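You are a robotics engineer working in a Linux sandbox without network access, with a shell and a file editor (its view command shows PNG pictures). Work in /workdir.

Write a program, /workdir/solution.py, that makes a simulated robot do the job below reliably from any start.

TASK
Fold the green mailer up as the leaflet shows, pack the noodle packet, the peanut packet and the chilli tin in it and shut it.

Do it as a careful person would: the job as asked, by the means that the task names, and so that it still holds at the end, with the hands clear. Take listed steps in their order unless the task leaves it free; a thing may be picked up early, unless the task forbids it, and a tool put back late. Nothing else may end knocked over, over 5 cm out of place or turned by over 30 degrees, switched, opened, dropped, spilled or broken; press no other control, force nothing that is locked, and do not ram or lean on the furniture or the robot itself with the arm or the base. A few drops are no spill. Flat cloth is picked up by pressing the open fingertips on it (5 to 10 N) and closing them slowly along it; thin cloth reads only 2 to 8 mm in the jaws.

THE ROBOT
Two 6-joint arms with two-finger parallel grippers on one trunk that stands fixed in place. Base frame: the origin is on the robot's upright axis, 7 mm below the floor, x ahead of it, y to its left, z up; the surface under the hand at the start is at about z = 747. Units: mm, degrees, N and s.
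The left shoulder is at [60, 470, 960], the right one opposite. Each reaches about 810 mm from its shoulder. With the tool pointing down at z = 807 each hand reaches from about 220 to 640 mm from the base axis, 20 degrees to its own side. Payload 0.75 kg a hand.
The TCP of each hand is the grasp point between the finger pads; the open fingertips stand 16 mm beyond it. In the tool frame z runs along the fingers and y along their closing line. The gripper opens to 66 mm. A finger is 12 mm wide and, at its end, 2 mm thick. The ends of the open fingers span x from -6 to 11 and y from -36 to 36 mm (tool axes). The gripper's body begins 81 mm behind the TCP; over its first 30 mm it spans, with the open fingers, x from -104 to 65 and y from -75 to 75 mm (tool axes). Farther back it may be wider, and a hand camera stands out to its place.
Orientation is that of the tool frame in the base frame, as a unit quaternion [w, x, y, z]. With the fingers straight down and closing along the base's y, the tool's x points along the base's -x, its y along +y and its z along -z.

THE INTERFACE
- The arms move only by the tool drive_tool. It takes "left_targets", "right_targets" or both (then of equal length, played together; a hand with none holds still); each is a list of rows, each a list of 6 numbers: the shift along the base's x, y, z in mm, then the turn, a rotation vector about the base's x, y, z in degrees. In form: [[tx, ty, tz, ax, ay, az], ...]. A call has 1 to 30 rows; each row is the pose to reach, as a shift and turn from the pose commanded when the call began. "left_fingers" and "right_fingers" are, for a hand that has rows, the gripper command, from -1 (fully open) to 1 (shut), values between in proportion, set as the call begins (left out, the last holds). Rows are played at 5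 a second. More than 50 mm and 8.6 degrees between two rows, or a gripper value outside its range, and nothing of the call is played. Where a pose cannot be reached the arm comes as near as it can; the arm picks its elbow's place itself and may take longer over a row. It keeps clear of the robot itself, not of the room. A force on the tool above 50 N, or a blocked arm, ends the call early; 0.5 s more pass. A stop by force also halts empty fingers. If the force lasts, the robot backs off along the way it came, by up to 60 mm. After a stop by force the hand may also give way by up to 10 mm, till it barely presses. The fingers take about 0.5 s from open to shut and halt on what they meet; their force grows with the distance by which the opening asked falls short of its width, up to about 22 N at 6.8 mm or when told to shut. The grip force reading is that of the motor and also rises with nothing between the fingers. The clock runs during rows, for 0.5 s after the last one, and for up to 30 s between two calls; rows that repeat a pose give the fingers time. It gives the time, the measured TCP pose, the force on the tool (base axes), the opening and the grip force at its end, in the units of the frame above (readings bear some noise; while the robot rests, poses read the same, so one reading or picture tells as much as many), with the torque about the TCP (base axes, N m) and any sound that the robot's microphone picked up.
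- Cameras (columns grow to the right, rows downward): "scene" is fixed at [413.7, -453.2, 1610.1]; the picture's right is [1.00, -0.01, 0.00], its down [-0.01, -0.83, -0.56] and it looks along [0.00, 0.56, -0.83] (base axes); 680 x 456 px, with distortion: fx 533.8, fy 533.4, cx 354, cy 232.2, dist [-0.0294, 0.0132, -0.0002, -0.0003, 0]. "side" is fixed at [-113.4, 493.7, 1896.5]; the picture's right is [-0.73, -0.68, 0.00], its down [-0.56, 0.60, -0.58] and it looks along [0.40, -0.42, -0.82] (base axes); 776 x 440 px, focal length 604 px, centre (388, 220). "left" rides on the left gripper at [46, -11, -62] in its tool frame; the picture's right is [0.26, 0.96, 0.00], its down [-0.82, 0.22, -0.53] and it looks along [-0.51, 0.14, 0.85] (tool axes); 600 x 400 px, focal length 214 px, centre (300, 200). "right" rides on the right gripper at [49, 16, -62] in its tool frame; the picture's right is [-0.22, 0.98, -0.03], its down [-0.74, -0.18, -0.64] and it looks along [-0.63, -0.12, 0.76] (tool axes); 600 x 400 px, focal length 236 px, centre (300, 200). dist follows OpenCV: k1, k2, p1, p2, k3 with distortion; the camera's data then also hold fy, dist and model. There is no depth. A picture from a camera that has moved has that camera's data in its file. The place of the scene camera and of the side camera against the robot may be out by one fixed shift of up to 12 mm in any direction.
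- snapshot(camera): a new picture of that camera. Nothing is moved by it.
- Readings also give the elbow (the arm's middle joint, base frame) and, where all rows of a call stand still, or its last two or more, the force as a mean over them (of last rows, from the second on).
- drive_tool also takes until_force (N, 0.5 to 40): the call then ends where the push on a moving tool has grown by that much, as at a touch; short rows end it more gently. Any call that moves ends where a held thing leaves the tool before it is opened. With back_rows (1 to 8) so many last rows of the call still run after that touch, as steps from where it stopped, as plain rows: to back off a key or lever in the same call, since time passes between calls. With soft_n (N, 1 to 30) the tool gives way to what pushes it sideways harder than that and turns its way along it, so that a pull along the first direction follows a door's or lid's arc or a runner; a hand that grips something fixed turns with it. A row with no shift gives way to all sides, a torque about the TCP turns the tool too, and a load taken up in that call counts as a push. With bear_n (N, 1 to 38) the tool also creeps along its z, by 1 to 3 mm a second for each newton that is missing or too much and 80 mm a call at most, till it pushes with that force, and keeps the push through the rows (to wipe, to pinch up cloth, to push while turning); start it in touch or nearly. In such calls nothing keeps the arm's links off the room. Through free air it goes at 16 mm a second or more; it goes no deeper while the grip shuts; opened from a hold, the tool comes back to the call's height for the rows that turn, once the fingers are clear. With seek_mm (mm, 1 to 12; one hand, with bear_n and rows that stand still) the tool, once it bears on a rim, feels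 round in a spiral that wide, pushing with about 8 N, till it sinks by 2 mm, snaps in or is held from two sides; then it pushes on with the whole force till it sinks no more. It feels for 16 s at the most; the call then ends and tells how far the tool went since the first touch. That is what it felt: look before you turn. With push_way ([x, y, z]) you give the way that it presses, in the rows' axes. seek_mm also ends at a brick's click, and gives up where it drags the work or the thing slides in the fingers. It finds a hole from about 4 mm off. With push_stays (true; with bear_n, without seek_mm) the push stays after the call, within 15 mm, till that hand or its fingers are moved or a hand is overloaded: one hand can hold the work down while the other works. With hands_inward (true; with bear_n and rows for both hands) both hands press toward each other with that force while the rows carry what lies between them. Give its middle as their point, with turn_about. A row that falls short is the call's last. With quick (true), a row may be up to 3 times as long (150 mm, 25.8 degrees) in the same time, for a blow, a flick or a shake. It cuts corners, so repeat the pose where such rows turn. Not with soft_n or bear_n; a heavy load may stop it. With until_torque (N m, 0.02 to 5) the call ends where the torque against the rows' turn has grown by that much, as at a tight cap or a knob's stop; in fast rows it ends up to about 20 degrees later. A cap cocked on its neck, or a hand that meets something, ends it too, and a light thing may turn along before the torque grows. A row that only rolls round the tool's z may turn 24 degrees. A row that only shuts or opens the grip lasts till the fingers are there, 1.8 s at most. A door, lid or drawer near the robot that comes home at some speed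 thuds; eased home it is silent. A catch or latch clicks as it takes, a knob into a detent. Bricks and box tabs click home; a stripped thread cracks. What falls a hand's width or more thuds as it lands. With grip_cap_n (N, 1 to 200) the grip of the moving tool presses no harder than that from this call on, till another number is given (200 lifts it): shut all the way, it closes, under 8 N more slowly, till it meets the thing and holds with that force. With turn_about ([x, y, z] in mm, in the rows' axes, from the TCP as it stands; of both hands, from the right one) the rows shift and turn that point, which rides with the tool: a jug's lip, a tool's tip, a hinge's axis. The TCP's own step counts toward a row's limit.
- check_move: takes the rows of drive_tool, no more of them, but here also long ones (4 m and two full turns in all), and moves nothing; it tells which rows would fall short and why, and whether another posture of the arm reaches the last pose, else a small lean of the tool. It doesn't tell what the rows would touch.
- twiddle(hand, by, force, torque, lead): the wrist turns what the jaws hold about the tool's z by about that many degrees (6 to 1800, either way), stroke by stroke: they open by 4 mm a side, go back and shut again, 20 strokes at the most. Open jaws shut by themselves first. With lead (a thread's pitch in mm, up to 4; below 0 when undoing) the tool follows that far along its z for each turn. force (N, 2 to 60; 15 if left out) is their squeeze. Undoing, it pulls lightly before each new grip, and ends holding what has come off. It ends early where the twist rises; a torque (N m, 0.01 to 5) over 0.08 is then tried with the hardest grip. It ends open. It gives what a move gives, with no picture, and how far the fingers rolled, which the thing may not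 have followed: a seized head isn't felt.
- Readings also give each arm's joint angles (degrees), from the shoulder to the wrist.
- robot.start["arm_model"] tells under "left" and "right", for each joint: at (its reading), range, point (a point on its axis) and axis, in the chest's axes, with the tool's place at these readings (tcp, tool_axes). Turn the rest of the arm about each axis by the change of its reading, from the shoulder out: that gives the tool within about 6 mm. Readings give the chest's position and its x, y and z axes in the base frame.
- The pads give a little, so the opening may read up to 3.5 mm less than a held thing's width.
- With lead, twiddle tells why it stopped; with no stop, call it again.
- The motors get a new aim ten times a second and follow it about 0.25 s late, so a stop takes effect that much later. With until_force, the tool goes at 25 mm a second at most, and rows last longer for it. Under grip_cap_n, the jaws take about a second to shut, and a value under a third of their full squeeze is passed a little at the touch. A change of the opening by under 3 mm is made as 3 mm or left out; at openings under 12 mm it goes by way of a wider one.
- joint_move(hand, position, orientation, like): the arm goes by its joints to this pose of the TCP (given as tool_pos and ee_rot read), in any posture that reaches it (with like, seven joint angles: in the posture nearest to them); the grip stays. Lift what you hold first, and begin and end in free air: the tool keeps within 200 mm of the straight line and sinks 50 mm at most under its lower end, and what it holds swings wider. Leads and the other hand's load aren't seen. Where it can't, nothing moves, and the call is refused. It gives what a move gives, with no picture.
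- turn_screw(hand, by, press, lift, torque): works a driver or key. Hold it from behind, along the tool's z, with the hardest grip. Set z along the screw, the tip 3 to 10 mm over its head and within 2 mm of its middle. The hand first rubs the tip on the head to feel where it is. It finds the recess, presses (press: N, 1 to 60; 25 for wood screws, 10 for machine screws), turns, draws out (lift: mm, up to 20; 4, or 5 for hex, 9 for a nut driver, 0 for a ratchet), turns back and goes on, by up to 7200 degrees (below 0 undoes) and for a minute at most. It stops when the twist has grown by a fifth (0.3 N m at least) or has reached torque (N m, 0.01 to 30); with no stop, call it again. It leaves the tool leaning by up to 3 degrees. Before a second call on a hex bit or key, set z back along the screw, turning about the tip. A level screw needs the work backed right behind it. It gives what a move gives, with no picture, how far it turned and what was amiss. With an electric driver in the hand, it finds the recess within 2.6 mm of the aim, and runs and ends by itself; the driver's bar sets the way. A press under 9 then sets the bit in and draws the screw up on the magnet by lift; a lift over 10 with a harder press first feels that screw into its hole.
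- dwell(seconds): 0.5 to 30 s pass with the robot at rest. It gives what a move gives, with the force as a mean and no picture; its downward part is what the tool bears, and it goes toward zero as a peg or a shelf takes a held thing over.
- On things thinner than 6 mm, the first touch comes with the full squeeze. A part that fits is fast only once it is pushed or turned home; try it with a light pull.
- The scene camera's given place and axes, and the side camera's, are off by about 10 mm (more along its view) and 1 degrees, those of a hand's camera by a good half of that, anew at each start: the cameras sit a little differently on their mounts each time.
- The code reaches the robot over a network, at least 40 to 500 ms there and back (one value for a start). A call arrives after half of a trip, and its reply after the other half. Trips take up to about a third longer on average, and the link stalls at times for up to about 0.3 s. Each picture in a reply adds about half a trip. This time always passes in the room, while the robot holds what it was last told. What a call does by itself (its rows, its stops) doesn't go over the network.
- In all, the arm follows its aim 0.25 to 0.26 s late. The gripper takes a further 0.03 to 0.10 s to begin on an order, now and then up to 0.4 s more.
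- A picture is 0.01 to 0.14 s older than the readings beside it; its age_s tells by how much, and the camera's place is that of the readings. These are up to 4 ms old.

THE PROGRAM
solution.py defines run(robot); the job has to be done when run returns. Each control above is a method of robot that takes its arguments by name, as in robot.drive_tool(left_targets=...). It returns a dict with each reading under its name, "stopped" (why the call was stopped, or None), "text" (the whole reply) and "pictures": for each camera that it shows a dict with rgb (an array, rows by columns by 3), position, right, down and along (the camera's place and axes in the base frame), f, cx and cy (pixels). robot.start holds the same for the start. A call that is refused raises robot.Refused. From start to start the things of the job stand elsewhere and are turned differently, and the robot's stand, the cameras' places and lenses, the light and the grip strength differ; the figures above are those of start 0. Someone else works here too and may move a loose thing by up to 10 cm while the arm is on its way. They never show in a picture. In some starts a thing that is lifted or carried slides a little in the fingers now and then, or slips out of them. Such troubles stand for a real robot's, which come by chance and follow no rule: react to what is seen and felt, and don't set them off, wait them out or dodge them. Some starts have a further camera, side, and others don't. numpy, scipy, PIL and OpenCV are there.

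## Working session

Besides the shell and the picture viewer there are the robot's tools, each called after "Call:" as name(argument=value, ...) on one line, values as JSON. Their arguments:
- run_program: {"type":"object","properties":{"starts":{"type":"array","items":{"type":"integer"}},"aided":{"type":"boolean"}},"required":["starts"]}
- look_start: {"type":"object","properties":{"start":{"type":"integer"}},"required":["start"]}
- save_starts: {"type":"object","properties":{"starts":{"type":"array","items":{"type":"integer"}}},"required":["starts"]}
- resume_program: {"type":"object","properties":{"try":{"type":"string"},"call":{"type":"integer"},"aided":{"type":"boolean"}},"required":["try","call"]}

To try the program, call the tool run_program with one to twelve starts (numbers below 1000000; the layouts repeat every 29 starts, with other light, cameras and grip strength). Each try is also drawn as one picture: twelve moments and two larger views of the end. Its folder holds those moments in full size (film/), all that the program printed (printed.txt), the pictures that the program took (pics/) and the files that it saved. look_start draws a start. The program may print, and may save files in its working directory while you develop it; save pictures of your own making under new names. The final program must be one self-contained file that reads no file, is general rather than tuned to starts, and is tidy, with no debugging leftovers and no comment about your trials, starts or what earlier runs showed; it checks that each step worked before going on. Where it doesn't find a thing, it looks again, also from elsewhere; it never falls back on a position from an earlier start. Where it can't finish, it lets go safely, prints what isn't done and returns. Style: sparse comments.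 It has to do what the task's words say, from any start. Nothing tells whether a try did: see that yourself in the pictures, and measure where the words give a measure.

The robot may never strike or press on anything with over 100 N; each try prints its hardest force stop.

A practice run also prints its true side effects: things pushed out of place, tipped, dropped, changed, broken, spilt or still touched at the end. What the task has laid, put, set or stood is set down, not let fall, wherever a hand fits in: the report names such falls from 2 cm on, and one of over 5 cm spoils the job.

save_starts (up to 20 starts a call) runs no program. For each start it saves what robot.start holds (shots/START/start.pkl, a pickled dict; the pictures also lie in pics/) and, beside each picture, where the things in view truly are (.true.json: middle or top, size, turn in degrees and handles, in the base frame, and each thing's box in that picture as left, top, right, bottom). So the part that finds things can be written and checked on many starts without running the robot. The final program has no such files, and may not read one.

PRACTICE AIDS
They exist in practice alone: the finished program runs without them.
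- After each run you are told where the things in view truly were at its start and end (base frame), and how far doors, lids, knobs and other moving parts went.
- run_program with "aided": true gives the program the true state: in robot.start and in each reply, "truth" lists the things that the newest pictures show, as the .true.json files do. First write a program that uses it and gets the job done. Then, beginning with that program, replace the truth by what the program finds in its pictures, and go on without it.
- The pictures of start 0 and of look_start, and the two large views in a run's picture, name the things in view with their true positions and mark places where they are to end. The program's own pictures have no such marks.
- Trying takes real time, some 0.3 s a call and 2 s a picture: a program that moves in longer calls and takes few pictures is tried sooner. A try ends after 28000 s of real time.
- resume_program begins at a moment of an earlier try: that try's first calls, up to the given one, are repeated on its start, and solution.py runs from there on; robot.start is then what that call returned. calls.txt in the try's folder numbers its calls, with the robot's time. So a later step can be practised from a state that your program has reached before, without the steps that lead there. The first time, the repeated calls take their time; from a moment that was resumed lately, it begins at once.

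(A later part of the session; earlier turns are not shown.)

```bash
cd /workdir && cat dev/fold.py && cat dev/shut_ok.py && cat dev/steps.py
```

```text
from steps import *
def heading(d):return np.degrees(np.arctan2(d[1],d[0]))
class Prise:
    def __init__(s,b,h,panel,edge,tilt=10,roll=-90,names=None,hinge=None):
        s.b,s.h,s.panel,s.tilt,s.roll=b,h,panel,tilt,roll;s.a=b.arms[h];s.dy=b.dy[h]=33*np.sign(roll);s.names=names or [panel]
        _,piv,way,_=PANELS[hinge or panel];s.edge,s.pivot,s.inward=np.r_[edge,0.],np.r_[piv,0.],-np.r_[way,0.];s.axis=np.array([way[1],-way[0],0.])
        s.o=b.arms[OTHER[h]];s.hold=s.o.aim()
    def L(s,t,N=0,D=0,out=4,z=0,tilt=None):
        Rt=rot(s.axis,t);p=s.pivot+Rt@(s.edge-s.pivot)-out*s.inward+z*Z
        return s.b.F(*p,ori(heading(s.inward),tilt or s.tilt,s.roll),s.dy,f=N*s.inward-D*Z)
    def B(s,t,N=0,*_):
        p0,R0,w0=s.hold;f=-.5*N*(s.b.Rm@s.inward);return p0,R0,np.r_[f[:2],w0[2],0,0,np.cross(s.L(t)[0]-p0,f)[2]]
    def go(s,S,quiet=False,**k):
        s.b.play({s.h:s.a.joints_along([s.L(*x) for x in S]),s.o.side:s.o.joints_along([s.B(*x) for x in S])},**k)
        if not quiet:s.rep()
    def rep(s):
        b,a=s.b,s.a;M,A=tstate(b.reply['truth']);Rp,tp=panel_frames(A)[s.panel];f=b.rel(s.h,np.sign(s.roll)*a.width/2);e=Rp@s.edge+tp
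        print(f"  #{b.robot._n-1+b.n0} z{e[2]:.1f} finger{f-e} w{a.width:.0f} L{(a.load(Y*s.dy)@b.Rm).round(1)} yaw{M['yaw']}",' '.join(f"{A.get(n,np.nan):.1f}" for n in s.names))
    def land(s):s.b.move({s.h:[s.L(0,z=15),s.L(0,z=2.5),s.L(0,0,1),s.L(0,0,3)]},step=10,grips={s.h:66},grip_cap_n=200)
def tap(b,h,u,v):
    R=ori(90,5,-90);b.move({h:[b.F(u,v,20,R,-33),b.F(u,v,3,R,-33),b.F(u,v,1.6,R,-33,f=(0,0,-6)),b.F(u,v,20,R,-33)]},step=15,grips={h:66})
def bw(t,r=72,v=-72,gap=0):
    n=np.array([-s(t),0,c(t)]);p=np.array([56.5+r*c(t),v,r*s(t)])-(gap+6)*n
    return (*p,ori(np.interp(t,(40,80,150),(125,118,100)),np.interp(t,(28,40,120,160),(68,72,70,55)),-90))
def bfork(t,r=80,v=-72,gap=0):
    Rt=rot(-V,t);return (*(np.array([56.5,0,0])+Rt@[r,v,-np.interp(t,(0,8,85),(.3,8,4))-gap]),ori(*(np.interp(t,(10,85),k) for k in((82,92),(60,68),(-90,-15)))),-33)
def mock(b):return type(b.robot).__name__=='Mock'
def lift(b,h,panel,edge,top,cap,rise=0,roll=-90,names=None,hinge=None,tilt=7,D=22):
    a=b.arms[h];N=cap+1
    for k in range(5):
        P=Prise(b,h,panel,edge,tilt,roll,names,hinge)
        if k==0:ready(b,h,[P.L(0,z=40),P.L(0),P.L(top)],rise=60*(a.pose()[0][2]<900));b.snap(h)
        P.land();P.go([(0,3,k,2) for k in (3,2,1,1,3,6,D*.6,D,D)],True,grips={h:22},grip_cap_n=2)
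        P.go([(0,N,k,2) for k in (D,D*.6,5,3,2,1)]+[(t,N,0,2,rise*t/15) for t in(0,1,2,4,7,10)],grips={h:22},grip_cap_n=cap)
        if a.width>28:P.go([(t,N,0,2,rise,tilt+(t-10)*.4) for t in list(np.arange(13,top+1,3))+[top]*4])
        P.go([(top,0,0,2,rise),(top,0,0,12,rise)],grips={h:66},grip_cap_n=200);b.locate()
        if float(b.ang(hinge or panel))>5 or mock(b):return P
    b.save();raise SystemExit('no entry')
def fw(t,lap=13,v=-25,gap=0,up=0,tilt=27,w=30):
    n=np.array([s(t),0,c(t)]);e=np.array([-c(t),0,s(t)]);R=ori(0,tilt,90)
    p=np.array([-56.5,v,up])+63*e-1.6*n+lap*(R[:,2] if t<90-tilt else -e)-gap*(-R[:,1] if t<90-tilt else n)
    return (*p,R,w/2)
def push(b,pose,t,f,sg,**k):return b.F(*pose(t,**k),f=f*np.array([-sg*s(t),0,c(t)]))
def moment(t,rest,L=181):return .028*L*max(0,min(t-rest,.38*t+9))
def both(b,h,poses,k=.5,**kw):
    """moves h through the poses while the other hand braces against the push"""
    a,o=b.arms[h],b.arms[OTHER[h]];p0,R0,w0=o.aim();way=[];last=a.aim()
    for p in poses:way+=between(last,p,30,7);last=p
    hold=[(p0,R0,np.r_[-k*w[:2],w0[2],0,0,np.cross(p-p0,-k*w[:3]*[1,1,0])[2]]) for p,R,w in way]
    return b.play({h:a.joints_along(way),o.side:o.joints_along(hold)},**kw)
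def fw(t,lap=11,v=-25,gap=0,up=0,w=30):
    tilt=np.interp(t,(35,100),(10,27))
    n=np.array([s(t),0,c(t)]);e=np.array([-c(t),0,s(t)]);R=ori(0,tilt,90)
    p=np.array([-56.5,v,up])+63*e-1.6*n+lap*(R[:,2] if t<90-tilt else -e)-gap*(-R[:,1] if t<90-tilt else n)
    return (*p,R,w/2)
def dock(P,cap,D=22):
    h=P.h;N=cap+1
    P.land();P.go([(0,3,k,2) for k in (3,2,1,1,3,6,D*.6,D,D)],True,grips={h:22},grip_cap_n=2)
    P.go([(0,3,k,2) for k in (D,D*.6,5,3,2,1)]+[(t,3,0,2) for t in(0,1,2,3,3)],True)
    P.go([(3,0,0,4)]*3+[(0,0,k,4) for k in(0,1,3)],True,grips={h:66},grip_cap_n=200)
    P.go([(0,3,k,2) for k in (3,2,1,1,3,6,6)],grips={h:22},grip_cap_n=2)
    P.go([(0,N,k,2) for k in (4,3,2,1)]+[(t,N,0,2) for t in(0,1,2,4)],True,grips={h:22},grip_cap_n=cap)
def fr(b,t,w,v=-25,f=1):
    n=np.array([s(t),0,c(t)]);e=np.array([-c(t),0,s(t)]);R=rot(X,np.interp(t,(36,78),(0,15)))@ori(0,np.interp(t,(36,60,78),(17.4,19,11)),90)
    p=np.array([-56.5,v,0])+63*e-1.6*n+np.interp(t,(36,50,60,70,78),(1.5,4,10,22,36))*R[:,2]
    return b.F(*p,R,w/2,f=f*moment(t,0)/63*n)
def fp(b,h,t,rest=0,D=10,r=None,lean=None):
    v,r0,l0,roll=(-12,26,15,90) if h=='right' else(60,28,-32,-90);r=r or r0;lean=lean or l0
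    R=rot(V,t-90)@rot(X,lean)@ori(0,0,roll);p=np.array([-56.5-r0*c(t),v,r0*s(t)])-(r-r0)*R[:,2]
    p,R,w=b.F(*p,R,f=(0,0,-D));w[3:]+=b.Rm@V*(moment(t,rest)+D*r0*c(t));return p,R,w
def bw(t,v=None,gap=0):
    r=np.interp(t,(30,118,152),(102,68,56));v=v or np.interp(t,(36,118),(-76,-60))
    n=np.array([-s(t),0,c(t)]);p=np.array([56.5+r*c(t),v,r*s(t)])-(gap+6)*n
    return (*p,ori(np.interp(t,(40,80,150),(128,130,105)),np.interp(t,(28,40,120,160),(68,72,70,55)),-90))
def bwr(t):return np.interp(t,(30,118,152),(102,68,56))
def raise_front(b):
    h='right';R=[h]
    P=Prise(b,h,'front',(-119.4,-25),7,90);ready(b,h,[P.L(0,z=60),P.L(0),P.L(40)]);b.snap(h);dock(P,4)
    P.go([(t,5,0,2,0,7+max(0,t-10)*.4) for t in(6,8,10,12,15,18,21,24,28,32,36)]);need(b,'front',25)
    both(b,h,[fr(b,t,55) for t in np.linspace(36,60,6)],grips={h:55},grip_cap_n=200)
    both(b,h,[fr(b,t,w) for t,w in((63,42),(66,30),(70,30),(74,30),(78,30))],grips={h:30});b.dy[h]=15;b.rep('78',R);need(b,'front',65)
    b.move({h:[fp(b,h,80,D=3),fp(b,h,80,D=6),fp(b,h,80)]},grips={h:0});b.dy[h]=0
def bfork(t,r=80,v=-72,gap=0):
    Rt=rot(-V,t);return (*(np.array([56.5,0,0])+Rt@[r,v,-np.interp(t,(0,8,85),(.3,8,4))-gap]),ori(*(np.interp(t,(10,85,115),k) for k in((82,95,97),(60,68,68),(-90,-15,12)))),-33)
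def fr(b,t,w,v=-25,N=5):
    n=np.array([s(t),0,c(t)]);e=np.array([-c(t),0,s(t)]);R=rot(X,np.interp(t,(45,78),(0,15)))@ori(0,np.interp(t,(36,60,78),(17.4,19,11)),90)
    p=np.array([-56.5,v,0])+63*e-1.6*n+np.interp(t,(36,50,60,70,78),(0,4,10,22,36))*R[:,2]
    return b.F(*p,R,w/2,f=N*U)
def raise_front(b,skip=False):
    h='right';R=[h]
    if not skip:
        P=Prise(b,h,'front',(-119.4,-25),7,90);ready(b,h,[P.L(0,z=60),P.L(0),P.L(40)]);b.snap(h);dock(P,4)
        P.go([(t,5,0,2,0,7+max(0,t-10)*.4) for t in(6,8,10,12,15,18,21,24,28,32,36)]);need(b,'front',25)
    both(b,h,[fr(b,t,62) for t in np.linspace(40,64,6)]);b.rep('64',R)
    both(b,h,[fr(b,t,w,N=3) for t,w in((67,42),(70,30),(74,30),(78,30))],grips={h:30},grip_cap_n=200);b.dy[h]=15;b.rep('78',R);need(b,'front',65)
    b.move({h:[fp(b,h,80,D=3),fp(b,h,80,D=6),fp(b,h,80)]},grips={h:0});b.dy[h]=0
def ear(sd,sg,d,wall,e=36,z=15):
    """sd: 1 left; sg: 1 back"""
    u=sg*(56.5+z/tn(wall)-e*s(d)+5*c(d));v=sd*(90+e*c(d)+5*s(d))
    return u,v,z+e*s(d)*c(wall),ori(-sd*np.interp(d,(30,100),(92,68) if sg>0 else(80,85)),47,sd*np.interp(d,(30,100),(-8,0) if sg>0 else(0,12)))
def fold_ear(b,h,sg,wall,top=120,wait=15):
    sd=1 if h=='left' else -1;F=b.F;b.dy[h]=0
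    def out(d):u,v,z,R=ear(sd,sg,d,wall);return F(u,sd*165,z+10,R)
    b.move({h:[out(-18),F(*ear(sd,sg,-18,wall))]},grips={h:0},step=25)
    b.move({h:[F(*ear(sd,sg,d,wall)) for d in list(np.arange(-8,top,10))+[top]*wait]});b.rep('ear',[h])
    b.move({h:[F(*ear(sd,sg,d,wall)) for d in np.arange(top-15,40,-15)]+[out(45)]});b.rep('rest',[])
def strip_pt(th,ph,r,off=2.5):
    a=th+ph;return 93.3+63*c(th)+6.9*c(th+ph/2)+r*c(a)+off*s(a),63*s(th)+6.9*s(th+ph/2)+r*s(a)-off*c(a)
def side(sd,th,ph,r,tilt,w,lean=15,roll=-90,u=0,az=0):
    v,z=strip_pt(th,ph,r);R=rot(Z,sd*az)@rot(V,-lean)@ori(-90*sd,tilt,roll)
    return u,sd*v,z,R,-np.sign(roll)*w/2
ROLL=[(5,20,35,60,0),(30,35,35,58,0),(60,50,35,55,0),(65,55,35,52,66),(88,70,35,50,66),(90,95,35,40,58),(90,120,36,25,46),(90,150,38,8,30),(90,180,40,0,10)]
def fp(b,h,t,rest=0,D=10,v=None,lean=None,r0=26):
    v0,l0,roll=(-12,15,90) if h=='right' else(60,-32,-90);lean=lean or l0;v=v or v0
    R=rot(V,t-90)@rot(X,lean)@ori(0,0,roll);p=np.array([-56.5-r0*c(t),v,r0*s(t)])
    p,R,w=b.F(*p,R,f=(0,0,-D));w[3:]+=b.Rm@V*(moment(t,rest)+D*r0*c(t));return p,R,w
def sedge(sd,th,ph,r,tilt,w=22,roll=90,off=1.6):
    v,z=strip_pt(th,ph,r,off);return 0,sd*v,z,ori(-90*sd,tilt,roll),np.sign(roll)*w/2
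def sedge(sd,th,ph,r,tilt,lean=15,w=22,roll=90,off=1.6):
    v,z=strip_pt(th,ph,r,off);return 0,sd*v,z,rot(V,-lean)@ori(-90*sd,tilt,roll),np.sign(roll)*w/2
class Solo(Prise):
    def go(s,S,quiet=False,**k):
        s.b.play({s.h:s.a.joints_along([s.L(*x) for x in S])},**k)
        if not quiet:s.rep()
def fo(b,t,w=34,v=-30,r=45,f=1,gap=0):
    n=np.array([s(t),0,c(t)]);e=np.array([-c(t),0,s(t)])
    return b.F(*(np.array([-56.5,v,0])+r*e-(2+gap)*n),ori(0,np.interp(t,(75,140),(16,24)),90),w/2,f=f*moment(t,0)/r*n)
def fr(b,t,w,v=-30,N=5):
    n=np.array([s(t),0,c(t)]);e=np.array([-c(t),0,s(t)]);R=ori(0,np.interp(t,(36,60,78),(17.4,19,16)),90)
    p=np.array([-56.5,v,0])+63*e-1.6*n+np.interp(t,(36,50,60,70),(0,4,10,17))*R[:,2]
    return b.F(*p,R,w/2,f=N*U)
def ear(sd,sg,d,wall,e=36,r=15):
    k=e*s(d)-5*c(d);wall=wall+np.interp(d,(20,110),(0,8))
    return sg*(56.5+r*c(wall)-k*s(wall)),sd*(90+e*c(d)+5*s(d)),r*s(wall)+k*c(wall),ori(-sd*np.interp(d,(30,100),(92,68) if sg>0 else(80,85)),47,sd*np.interp(d,(30,100),(-8,0) if sg>0 else(0,12)))
def ear(sd,sg,d,wall,e=36,r=15):
    k=e*s(d)-5*c(d);wall=wall+np.interp(d,(20,110),(0,8))
    return sg*(56.5+r*c(wall)-k*s(wall)),sd*(90+e*c(d)+5*s(d)),r*s(wall)+k*c(wall),ori(-sd*np.interp(d,(30,100),(92,68) if sg>0 else(84,88)),47 if sg>0 else 37,sd*np.interp(d,(30,100),(-8,0) if sg>0 else(0,12)))
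def fold_ear(b,h,sg,wall,top=120,wait=15):
    sd=1 if h=='left' else -1;F=b.F;b.dy[h]=0
    def out(d):u,v,z,R=ear(sd,sg,d,wall);return F(u,sd*165,z+10,R)
    u,v,z,R=ear(sd,sg,-18,wall)
    b.move({h:([out(-18)] if sg>0 else[F(0,sd*140,80,R),F(u-14,v,80,R)])+[F(u,v,z,R)]},grips={h:0},step=25)
    b.move({h:[F(*ear(sd,sg,d,wall)) for d in list(np.arange(-8,top,10))+[top]*wait]});b.rep('ear',[h])
    b.move({h:[F(*ear(sd,sg,d,wall)) for d in np.arange(top-15,40,-15)]+[out(45)]});b.rep('rest',[])
def ear(sd,sg,d,wall,e=36):
    r=15 if sg>0 else np.interp(d,(0,70),(32,15))
    k=e*s(d)-5*c(d);wall=wall+np.interp(d,(20,110),(0,8))
    return sg*(56.5+r*c(wall)-k*s(wall)),sd*(90+e*c(d)+5*s(d)),r*s(wall)+k*c(wall),ori(-sd*np.interp(d,(30,100),(92,68) if sg>0 else(84,88)),47 if sg>0 else np.interp(d,(0,70),(22,42)),sd*np.interp(d,(30,100),(-8,0) if sg>0 else(0,12)))
def ear(sd,sg,d,wall,e=38,r=14):
    k=e*s(d)-5*c(d);wall=wall+np.interp(d,(20,110),(0,6))
    return sg*(56.5+r*c(wall)-k*s(wall)),sd*(90+e*c(d)+5*s(d)),max(9,r*s(wall)+k*c(wall)),ori(-sd*np.interp(d,(30,100),(92,68) if sg>0 else(94,90)),47,sd*np.interp(d,(30,100),(-8,0) if sg>0 else(8,12)))
def raise_strip(b,g,roll=90,lean=10):
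    sd=1 if g=='left' else -1;n=g[0].upper();F=b.F;G=[g]
    P=Solo(b,g,'inner'+n,(0,sd*224.6),7,roll,[k+n for k in('outer','top','inner')],'outer'+n);ready(b,g,[P.L(0,z=40),P.L(0),P.L(30)]);dock(P,3)
    P.go([(t,4,0,2,0,7+max(0,t-6)*.6) for t in(5,6,8,10,12,14,16,18,20,22,24)]);need(b,'outer'+n,7)
    w=max(b.arms[g].width,22);b.dy[g]=np.sign(roll)*w/2;b.locate()
    def E(t,r,tilt,k):return F(0,sd*(93.3+r*c(t)),r*s(t),rot(V,-lean*k)@ori(-90*sd,tilt,roll),b.dy[g])
    b.move({g:[E(34,111,25,0),E(45,107,38,0),E(60,106,40,0),E(75,106,40,.5),E(90,106,40,1)]+[E(100,106,40,1)]*6},step=12,grips={g:w},grip_cap_n=200);b.rep('up',G)
    b.move({g:[E(85,110,40,1),E(65,116,35,1),E(45,120,30,1),E(35,145,25,1)]},step=20);b.rep('rest',G);b.locate();need(b,'outer'+n,18)
def rolled(sd,ph,r=42,lean=15,roll=90,gap=0):
    v,z=strip_pt(90,ph,r,1.6);d=np.array([94.9+gap-v,z-(63-r)]);w=np.hypot(*d);tilt=np.degrees(np.arctan2(d[1],d[0]))
    return (0,sd*v,z,rot(V,-lean)@ori(-90*sd,min(tilt,52),roll),-np.sign(roll)*min(w,66)/2),min(w,66)
def half_roll(b,g,roll=90,lean=15):
    sd=1 if g=='left' else -1;F=b.F;G=[g]
    def go(*S):b.dy[g]=-np.sign(roll)*S[-1][4]/2;b.move({g:[F(*side(sd,*k,lean,roll)) for k in S]},step=15,grips={g:S[-1][4]})
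    go((30,0,85,25,30),(20,0,70,50,30),(25,8,42,50,30),(55,10,42,52,30));go((65,12,42,52,66),(80,16,42,52,66),(90,25,42,52,66));b.rep('90',G)
    roll_to(b,g,(45,65,85),roll,lean);roll_to(b,g,(100,),roll,lean);roll_to(b,g,(115,),roll,lean)
def roll_to(b,g,phs,roll=90,lean=15,w=None,f=(0,0,0),n=2):
    sd=1 if g=='left' else -1;P=[rolled(sd,ph,lean=lean,roll=roll) for ph in phs+phs[-1:]*n];b.dy[g]=P[-1][0][4]
    b.move({g:[b.F(*p,f=f) for p,_ in P]},step=12,grips={g:P[-1][1] if w is None else w});b.rep(str(phs[-1]),[g])
def roll_to(b,g,phs,roll=90,lean=15,w=None,f=(0,0,0),n=2,r=42,**k):
    sd=1 if g=='left' else -1;P=[rolled(sd,ph,r,lean=lean,roll=roll) for ph in phs+phs[-1:]*n];b.dy[g]=P[-1][0][4]
    b.move({g:[b.F(*p,f=f) for p,_ in P]},step=12,grips={g:P[-1][1] if w is None else w},**k);b.rep(str(phs[-1]),[g])
def latch(b,g,lean=24):
    sd=1 if g=='left' else -1;F=b.F;H=rot(V,-lean)@ori(-90*sd,-2,90);b.dy[g]=0
    b.move({g:[F(0,sd*90.5,27,H,f=(0,0,-2))]*5},grips={g:0},grip_cap_n=200);b.rep('shut',[g])
    b.move({g:[F(0,sd*90.5,27,H,f=(0,0,-D)) for D in(6,12,18,24,28,32,32,32)]});b.rep('down',[g])
    b.move({g:[(*b.arms[g].pose(),np.r_[-10*Z,0,0,0])]*2});b.locate()
def nip_ear(b,h,sg,wall=86):
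    sd=1 if h=='left' else -1;b.dy[h]=0;R=rot(V,sg*(90-wall))@ori(-90*sd,60,0)
    def P(v,k,r=33):return b.F(sg*(56.5+r*c(wall)-k*s(wall)),sd*v,r*s(wall)+k*c(wall),R)
    b.move({h:[P(150,10)]},grips={h:40},grip_cap_n=200);b.move({h:[P(68,10)]},step=15);b.rep('in',[h])
    b.move({h:[P(68,k) for k in(8,6,4,2,2,2,2,2,2,2)]},grips={h:0},grip_cap_n=12);b.rep('nip',[h])
    b.move({h:[P(68,6),P(68,12),P(150,12)]},grips={h:44},grip_cap_n=200);b.rep('out',[])
def roll_side(b,g,phs,lean=5,u=-10,r=41,f=(0,0,-2)):
    sd=1 if g=='left' else -1;P=[rolled(sd,ph,r,lean,-90*sd) for ph in phs+phs[-1:]*2];b.dy[g]=P[-1][0][4]
    b.move({g:[b.F(u,*p[1:],f=f) for p,_ in P]},step=12,grips={g:P[-1][1]});b.rep(str(phs[-1]),[g])
def half_roll(b,g,lean=5,u=-10):
    sd=1 if g=='left' else -1;F=b.F;G=[g];roll=-90*sd
    def go(*S):b.dy[g]=-np.sign(roll)*S[-1][4]/2;b.move({g:[F(*side(sd,*k,lean,roll,u)) for k in S]},step=15,grips={g:S[-1][4]})
    go((30,0,85,25,30),(20,0,70,50,30),(25,8,42,50,30),(55,10,42,52,30));go((65,12,42,52,66),(80,16,42,52,66),(90,25,42,52,66));b.rep('90',G)
    for phs in((45,65,85),(100,),(115,)):roll_side(b,g,phs,lean,u,42,(0,0,0))
def latch(b,g,lean=5,u=-10):
    sd=1 if g=='left' else -1;b.dy[g]=0
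    def P(D,t=0,l=0):return b.F(u,sd*90.5,27,rot(V,-lean-l)@ori(-90*sd,t-2,-90*sd),f=(0,0,-D))
    b.move({g:[P(2)]*5},grips={g:0},grip_cap_n=200);b.rep('shut',[g])
    b.move({g:[P(D) for D in(6,12,18,24,24,24)]});b.rep('down',[g])
    b.move({g:[P(24,4),P(24,4),P(24,-4),P(24,-4),P(24)]});b.rep('rock',[g])
    b.move({g:[P(24,0,6),P(24,0,6),P(24,0,-3),P(24,0,-3),P(24)]});b.rep('twist',[g])
    b.move({g:[P(12),P(5),P(5)]});b.rep('relax',[g])
def roll_side(b,g,phs,lean=25,u=0,r=41,f=(0,0,-2)):
    sd=1 if g=='left' else -1;P=[rolled(sd,ph,r,lean,90*sd) for ph in phs+phs[-1:]*2];b.dy[g]=P[-1][0][4]
    b.move({g:[b.F(u,*p[1:],f=f) for p,_ in P]},step=12,grips={g:P[-1][1]});b.rep(str(phs[-1]),[g])
def half_roll(b,g,lean=15,u=0):
    sd=1 if g=='left' else -1;F=b.F;G=[g];roll=90*sd
    def go(*S):b.dy[g]=-np.sign(roll)*S[-1][4]/2;b.move({g:[F(*side(sd,*k,lean,roll,u)) for k in S]},step=15,grips={g:S[-1][4]})
    go((30,0,85,25,30),(20,0,70,50,30),(25,8,42,50,30),(55,10,42,52,30));go((65,12,42,52,66),(80,16,42,52,66),(90,25,42,52,66));b.rep('90',G)
    for phs,l in(((45,65,85),15),((100,),20),((115,),26)):roll_side(b,g,phs,l,u,42,(0,0,0))
def latch(b,g,lean=26,u=-3):
    sd=1 if g=='left' else -1;b.dy[g]=0
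    def P(D,t=0,l=0):return b.F(u,sd*90.5,27,rot(V,-lean-l)@ori(-90*sd,t-2,90*sd),f=(0,0,-D))
    b.move({g:[P(2)]*5},grips={g:0},grip_cap_n=200);b.rep('shut',[g])
    b.move({g:[P(D) for D in(6,12,18,24,24,24)]});b.rep('down',[g])
    b.move({g:[P(24,4),P(24,4),P(24,-4),P(24,-4),P(24)]});b.rep('rock',[g])
    b.move({g:[P(24,0,6),P(24,0,6),P(24,0,-2),P(24,0,-2),P(24)]});b.rep('twist',[g])
    b.move({g:[P(12),P(5),P(5)]});b.rep('relax',[g])
def lidp(b,h,v,k,r=129,tilt=75,wall=88,f=(0,0,0)):
    sd=1 if h=='left' else -1
    return b.F(56.5+r*c(wall)-k*s(wall),sd*v,r*s(wall)+k*c(wall),rot(V,90-wall)@ori(-90*sd,tilt,0),f=f)
def nip_wing(b,h,deep=50):
    b.dy[h]=0;P=lambda *k,**kw:lidp(b,h,*k,**kw)
    b.move({h:[P(160,-42)]},grips={h:40},grip_cap_n=200);b.move({h:[P(105,-42),P(105,12)]},step=15);b.rep('push',[h])
    b.move({h:[P(deep,10)]},step=12);b.rep('in',[h])
    b.move({h:[P(deep,k) for k in(8,6,4,2,2,2,2,2,2,2)]},grips={h:0});b.rep('nip',[h])
def unnip(b,h,deep=50):
    b.move({h:[lidp(b,h,deep,6),lidp(b,h,deep,12),lidp(b,h,130,12)]},grips={h:44},grip_cap_n=200);b.rep('out',[])
def leave_wall(b,h):
    sd=1 if h=='left' else -1;p,R=b.arms[h].pose();b.move({h:[(p,R),(p,R)]},grips={h:34},grip_cap_n=200);up(b,h,[(-25,0,62),(-25,sd*80,80)])
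def lidp(b,h,v,k,r=129,tilt=75,wall=89,f=(0,0,0),az=0,lean=0):
    sd=1 if h=='left' else -1
    return b.F(56.5+r*c(wall)-k*s(wall),sd*v,r*s(wall)+k*c(wall),rot(V,90-wall-lean)@ori(-sd*(90+az),tilt,0),f=f)
def nip_wing(b,h,deep=55):
    b.dy[h]=0;P=lambda *k,**kw:lidp(b,h,*k,**kw)
    def A(d,e=41):return P(82+e*c(d)+5*s(d),e*s(d)-5*c(d)+np.interp(d,(0,30,60,95),(0,12,10,0)),122,az=np.interp(d,(0,50),(12,0)))
    b.move({h:[P(165,-25,122,az=12)]},grips={h:0},grip_cap_n=200);b.move({h:[A(d) for d in(-25,-10,0,10,20,30,40)]},step=15);b.rep('40',[h])
    b.move({h:[A(d) for d in(50,60,70,80,90,100,110,120,125,125,125,125)]},step=15);b.rep('125',[h])
    b.move({h:[A(100),A(70),P(130,34),P(130,10)]},step=15);b.rep('rest',[h])
    b.move({h:[P(130,10)]*2+[P(deep,10)]},step=12,grips={h:40});b.rep('in',[h])
    b.move({h:[P(deep,k) for k in(8,6,4,2,2,2,2,2,2,2)]},grips={h:0});b.rep('nip',[h])
    b.move({h:[P(deep,6),P(deep,12),P(130,12)]},grips={h:44});b.rep('out',[])
def press(b,h,D):p,R=b.arms[h].pose();b.move({h:[(p,R,np.r_[-k*Z,0,0,0]) for k in(D/2,D,D)]})
def tuck_frame(lam,tau,wall=90):
    A=panel_frames(dict(back=wall,lid=lam,tuck=tau))['tuck'];return A[0]@[228.7,0,0]+A[1],rot(V,90-wall-lam-tau)
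def fold_tuck(b,h):
    b.dy[h]=0
    def P(tau,v=-52,d=40):p,R=tuck_frame(min(4,tau/10)-1,tau);return b.F(*(p+R@[0,v,d]),R@ori(90,72,-180))
    b.jump(h,P(0,-190,60),np.array([0,20,110,90,70,30]));b.move({h:[P(0,-120,45),P(0)]},grips={h:40},grip_cap_n=200);b.move({h:[P(0)]*3},grips={h:0});b.rep('pinch',[h])
    b.move({h:[P(t) for t in list(range(0,141,7))+[140]*4]});b.rep('bent',[h])
    b.move({h:[P(t) for t in range(133,75,-7)]});b.move({h:[P(77),P(77),P(77,-150,60)]},grips={h:30});b.snap('scene');b.rep('rest',[h])
def shut_pose(b,lam,tau,d=33,v=0,gap=0,w=66):
    p,R=tuck_frame(lam,tau);return b.F(*(p+R@[1.6+gap,v,d]),ori(0,np.interp(lam+tau,(100,165),(25,57)),90),w/2)
def shut_pose(b,lam,back=0,beta=20,r=83,w=42,tilt=None,D=0):
    return b.F(56.5-r*s(lam)+1.6*c(lam)-back*s(lam),0,63+r*c(lam)+1.6*s(lam)+back*c(lam),ori(0,lam-beta if tilt is None else tilt,90),-w/2,f=(0,0,-D))
def shut_pose(b,lam,back=0,beta=20,r=84,w=42,tilt=None,D=0):
    return b.F(56.5-r*s(lam)+1.6*c(lam)-back*s(lam),0,63+r*c(lam)+1.6*s(lam)+back*c(lam),rot(V,-(lam-beta if tilt is None else tilt))@ori(90,np.interp(lam,(0,45),(25,0)),0),-w/2,f=(0,0,-D))
def press_top(b,g):
    sd=1 if g=='left' else -1;F=b.F;R=ori(-90*sd,70,0)
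    b.move({g:[F(0,sd*150,95,R),F(0,sd*92,85,R)]},grips={g:50});b.locate()
    b.move({g:[F(0,sd*89,71,R,f=(0,0,-D)) for D in(0,4,9,14,14)]});b.rep('held',[g])
def tuck_push(b,tau,w=44,d=41,gap=0):
    p,R=tuck_frame(0,tau)
    return b.F(*(p+R@[1.6+gap+np.interp(tau,(0,70,100),(3,2,0)),0,d]),rot(V,18)@ori(90,25,0),w/2)
def fold_tuck(b,h,top=116):
    b.dy[h]=0
    def P(tau,v=-52,d=40):p,R=tuck_frame(min(4,tau/10)-1,tau);return b.F(*(p+R@[0,v,d]),R@ori(90,72,-180))
    b.jump(h,P(0,-190,60),np.array([0,20,110,90,70,30]));b.move({h:[P(0,-120,45),P(0)]},grips={h:40},grip_cap_n=200);b.move({h:[P(0)]*3},grips={h:0});b.rep('pinch',[h])
    b.move({h:[P(t) for t in list(range(0,top,7))+[top]*4]});b.rep('bent',[h])
    b.move({h:[P(t) for t in range(top-7,60,-7)]});b.move({h:[P(62),P(62),P(62,-150,60)]},grips={h:30});b.snap('scene');b.rep('rest',[h])
def lead(b,lam,tau,d=40,gap=0,w=56,D=0,front=None):
    p,R=tuck_frame(lam,tau);f=p+R@[1.6+gap,0,d] if front is None else np.array(front,float)
    n=np.array([c(lam),0,s(lam)]);beta=np.degrees(np.arccos(np.clip((1.6-(f-[56.5,0,63])@n)/w,-1,1)))
    return b.F(*f,rot(V,-max(0,lam-beta))@ori(90,np.interp(lam,(0,45),(25,5)),0),w/2,f=(0,0,-D))
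import sys; sys.path.insert(0,'/workdir/dev')
from fold import *
def run(robot):
    b=Lab(robot);F=b.F;h='right';g='left';R=[h];G=[g];b.back_to('093',219);b.show=('lid','tuck');a=b.arms[h];o=b.arms[g];b.snap('scene');b.locate();r0=59
    def L(lam,tau,gap=0,w=58,d=39):
        p,R_=tuck_frame(lam,tau);return F(*(p+R_@[1.6+gap,0,d]),rot(V,16)@ori(90,18,0),w/2)
    def P(lam,tilt=None,D=0,r=75,w=42):
        return F(56.5-r*s(lam)+1.6*c(lam),0,63+r*c(lam)+1.6*s(lam),rot(V,-(lam-28 if tilt is None else tilt))@ori(90,np.interp(lam,(12,50),(18,0)),0),-w/2,f=(0,0,-D))
    b.move({h:[F(30,-170,190,ori(90,50,0)),F(40,-80,235,ori(90,25,0)),L(0,r0,gap=15)]},grips={h:58});b.dy[h]=29;b.rep('over',R)
    for S in([(0,r0),(5,76),(10,92)],[(12,105),(12,114)]):
        b.move({h:[L(*k) for k in S]},step=10);b.rep(str(np.round(S[-1])),R)
    b.move({h:[L(12,115,w=42)]*3},grips={h:42});b.dy[h]=-21;b.rep('grip',R)
    for S in([20,30,40],[50,58],[68]):b.move({h:[P(k) for k in S]},step=10);b.rep(str(S[-1]),R)
    b.move({h:[P(70,25),P(76,10),P(84,0)]},step=8);b.rep('84',R)
    b.move({h:[P(90,0,D) for D in(0,4,8,12,12,12)]},step=6);b.rep('90',R)
    b.move({h:[P(84,-15),F(-50,0,160,ori(90,0,0)),F(-50,-160,160,ori(90,0,0))]},step=15);b.snap('side');b.rep('off',R)
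    b.take(robot.dwell(seconds=30));b.snap('side');b.rep('later',[])
    b.save()
from lab import *
def wall_pose(sg,th,r,e,delta,phi):
    """contact on the outer face of the right ear, e along the ear from its crease (below 0: on the wall)"""
    rr=np.array([sg*c(th),0,s(th)]);n=np.array([-sg*s(th),0,c(th)]);ee=-V*c(delta)+n*s(delta);m=V*s(delta)+n*c(delta)
    p=np.array([sg*56.5,-90,0])+r*rr+(e*ee-1.6*m if e>0 else -e*V-1.6*n)
    return p,frame(-(ee*c(phi)+rr*s(phi)),m),n
def enter(b,sg):
    F=b.F;R=ori(90,55,-90);dy=-33;u=80*sg;b.dy['right']=dy;name='bearR' if sg>0 else 'fearR'
    def arc(t,r,f=0): return F(u,-90-r*c(t),r*s(t),R,dy,f=(0,f*c(t),-f*s(t)))
    for N in(10,10,12):
        b.move({'right':[arc(15,62),arc(5,60),arc(.2,58)]},step=8,grips={'right':66})
        b.move({'right':[arc(.2,55),arc(.2,52,1),arc(.2,52,N/2),arc(.2,52,N),arc(.2,52,N),arc(.2,52,N)]+[arc(t,52,N) for t in (3,8,14,20,24)]+[arc(20,52,N/2),arc(15,62)]});b.rep('free',['right']);b.locate()
        if float(b.ang(name))>1.5:break
    b.move({'right':[arc(2,62),arc(.5,57),arc(.5,46,3)]},step=5);b.rep('under',['right'])
CARRY=((0,26,42,12,0),(0,30,34,24,0),(3,36,22,35,0),(8,42,10,35,3),(14,46,0,33,6),(20,47,-8,28,9),(26,47,-8,24,12),(32,47,-8,21,14),(38,47,-8,18,16),(44,47,-8,15,17),(50,47,-8,12,18),(56,47,-8,8,19),(62,47,-8,4,20),(68,47,-8,0,20),(74,47,-8,-4,20),(80,47,-8,-8,20))
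def carry(sg):
    out=[]
    for th,r,e,d,phi in CARRY:
        p,_,n=wall_pose(sg,th,r,e,d,phi);out.append((p,wall_pose(sg,th,r,e,max(d,35-th),phi)[1],n))
    return out
def top_fork(th,r,v=-20,phi=90):
    p,R,n=wall_pose(-1,th,r,-90-v,0,phi);return (*(p+1.6*n),R)
def rehold(b,h,u,v,R,w=66,f=20):
    up(b,h,[(0,0,15)]);hold(b,h,u,v,R,w,f)
def low(b,u,v,z,az,tilt=50,f=(0,0,0)):return b.F(u,v,z,ori(az,tilt,-90),-33,f=f)
def free_strip(b):
    a=b.arms['right'];E=-224.6;b.dy['right']=-33
    def L(z,d,N=0,D=0,t=25):return low(b,0,E+d,z,90,t,(0,N,-D))
    b.move({'right':[L(6,-6),L(0,-5),L(-1.3,-5,0,1),L(-1.3,-5,0,3)]},step=8,grips={'right':66})
    b.play({'right':a.joints_along([L(-1.3,-3,2,3),L(-1.3,-1,4,3),L(-1.3,0,6,3),L(-1.3,0,7,3),L(-1.3,0,7,3),L(-1.3,0,6,1),L(6,0,5),L(16,1,5),L(26,2.6,5),L(30,0,0),L(30,-10,0)])});b.rep('freed',['right']);b.locate()
def scoop(b,u):
    b.move({'right':[low(b,u,-236,20,90),low(b,u,-233,0,90)]},step=15)
    b.move({'right':[low(b,u,-232,-.5,90,f=(0,0,-3)),low(b,u,-214,-.5,90,f=(0,3,-2)),low(b,u,-208,12,90)]},step=4);b.rep('under',['right'])
OTHER={'left':'right','right':'left'}
def prise(b,h,piv,az,r0,top=34,N=8,tilt=6,roll=-90):
    a=b.arms[h];o=OTHER[h];dy=33*np.sign(roll);b.dy[h]=dy;d=rot(Z,az)@U
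    def arc(t,dr,N=0,D=0):
        e=-d*c(t)+Z*s(t)
        return b.F(*(np.r_[piv,-.5]+(r0+dr)*e),ori(az,tilt,roll),dy,f=-N*e-D*Z)
    def go(L):b.play({h:a.joints_along([arc(*x) for x in L]),o:b.arms[o].joints_along([brace(b,o,-.4*x[2]*d) for x in L])})
    b.move({h:[arc(10,6),arc(2,4),arc(0,4,0,1),arc(0,4,0,4)]},step=8,grips={h:66})
    go([(0,4-k*4,N*k,4) for k in np.linspace(.2,1,6)]+[(0,0,N,D) for D in np.linspace(4,0,10)]);b.rep('dock',[h])
    p,R=a.pose();q=(p+R[:,1]*dy-b.tm)@b.Rm;piv=np.array(piv)+((q[:2]-piv)@d[:2]+r0)*d[:2]
    go([(t,0,N) for t in[0,.7,1.4,2.5,4]+list(range(7,top+1,3))]+[(top,0,N*.7)]*10);b.rep('prise',[h])
    go([(top-4,0,N*.5),(top-8,0,N*.2),(top-10,4,0),(top-10,10,0)]);b.rep('let',[h]);b.locate()
def need(b,name,lo):
    if type(b.robot).__name__!='Mock' and not float(b.ang(name))>=lo:b.save();raise SystemExit(f'abort {name} {b.ang(name)}')
def free_strip(b,h='right',cap=4):
    a=b.arms[h];sg=1 if h=='left' else -1;b.dy[h]=-33;N=1.5*cap
    def L(t,N=0,D=0,dr=4):
        e=sg*V*c(t)+Z*s(t);return low(b,*(sg*V*(134.6+dr)+90*e),-90*sg,10,-N*e-D*Z)
    def go(S,**k):b.play({h:a.joints_along([L(*x) for x in S])},**k);b.rep('prise',[h])
    b.move({h:[L(6),L(1.5),L(0,0,1),L(0,0,3)]},step=8,grips={h:66})
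    go([(0,2,D) for D in (3,2,1,1,1,3,6,9,12,12)],grips={h:20},grip_cap_n=2)
    go([(0,N,D) for D in (12,10,8,6,4,3,2)]+[(t,N) for t in(0,.5,1,2,3,5,7,10,13,16,19,22,25,28,30,30,30,30,30,30,30)],grips={h:20},grip_cap_n=cap)
    go([(30,0),(28,0,0,12)],grips={h:66},grip_cap_n=200);b.locate()
```

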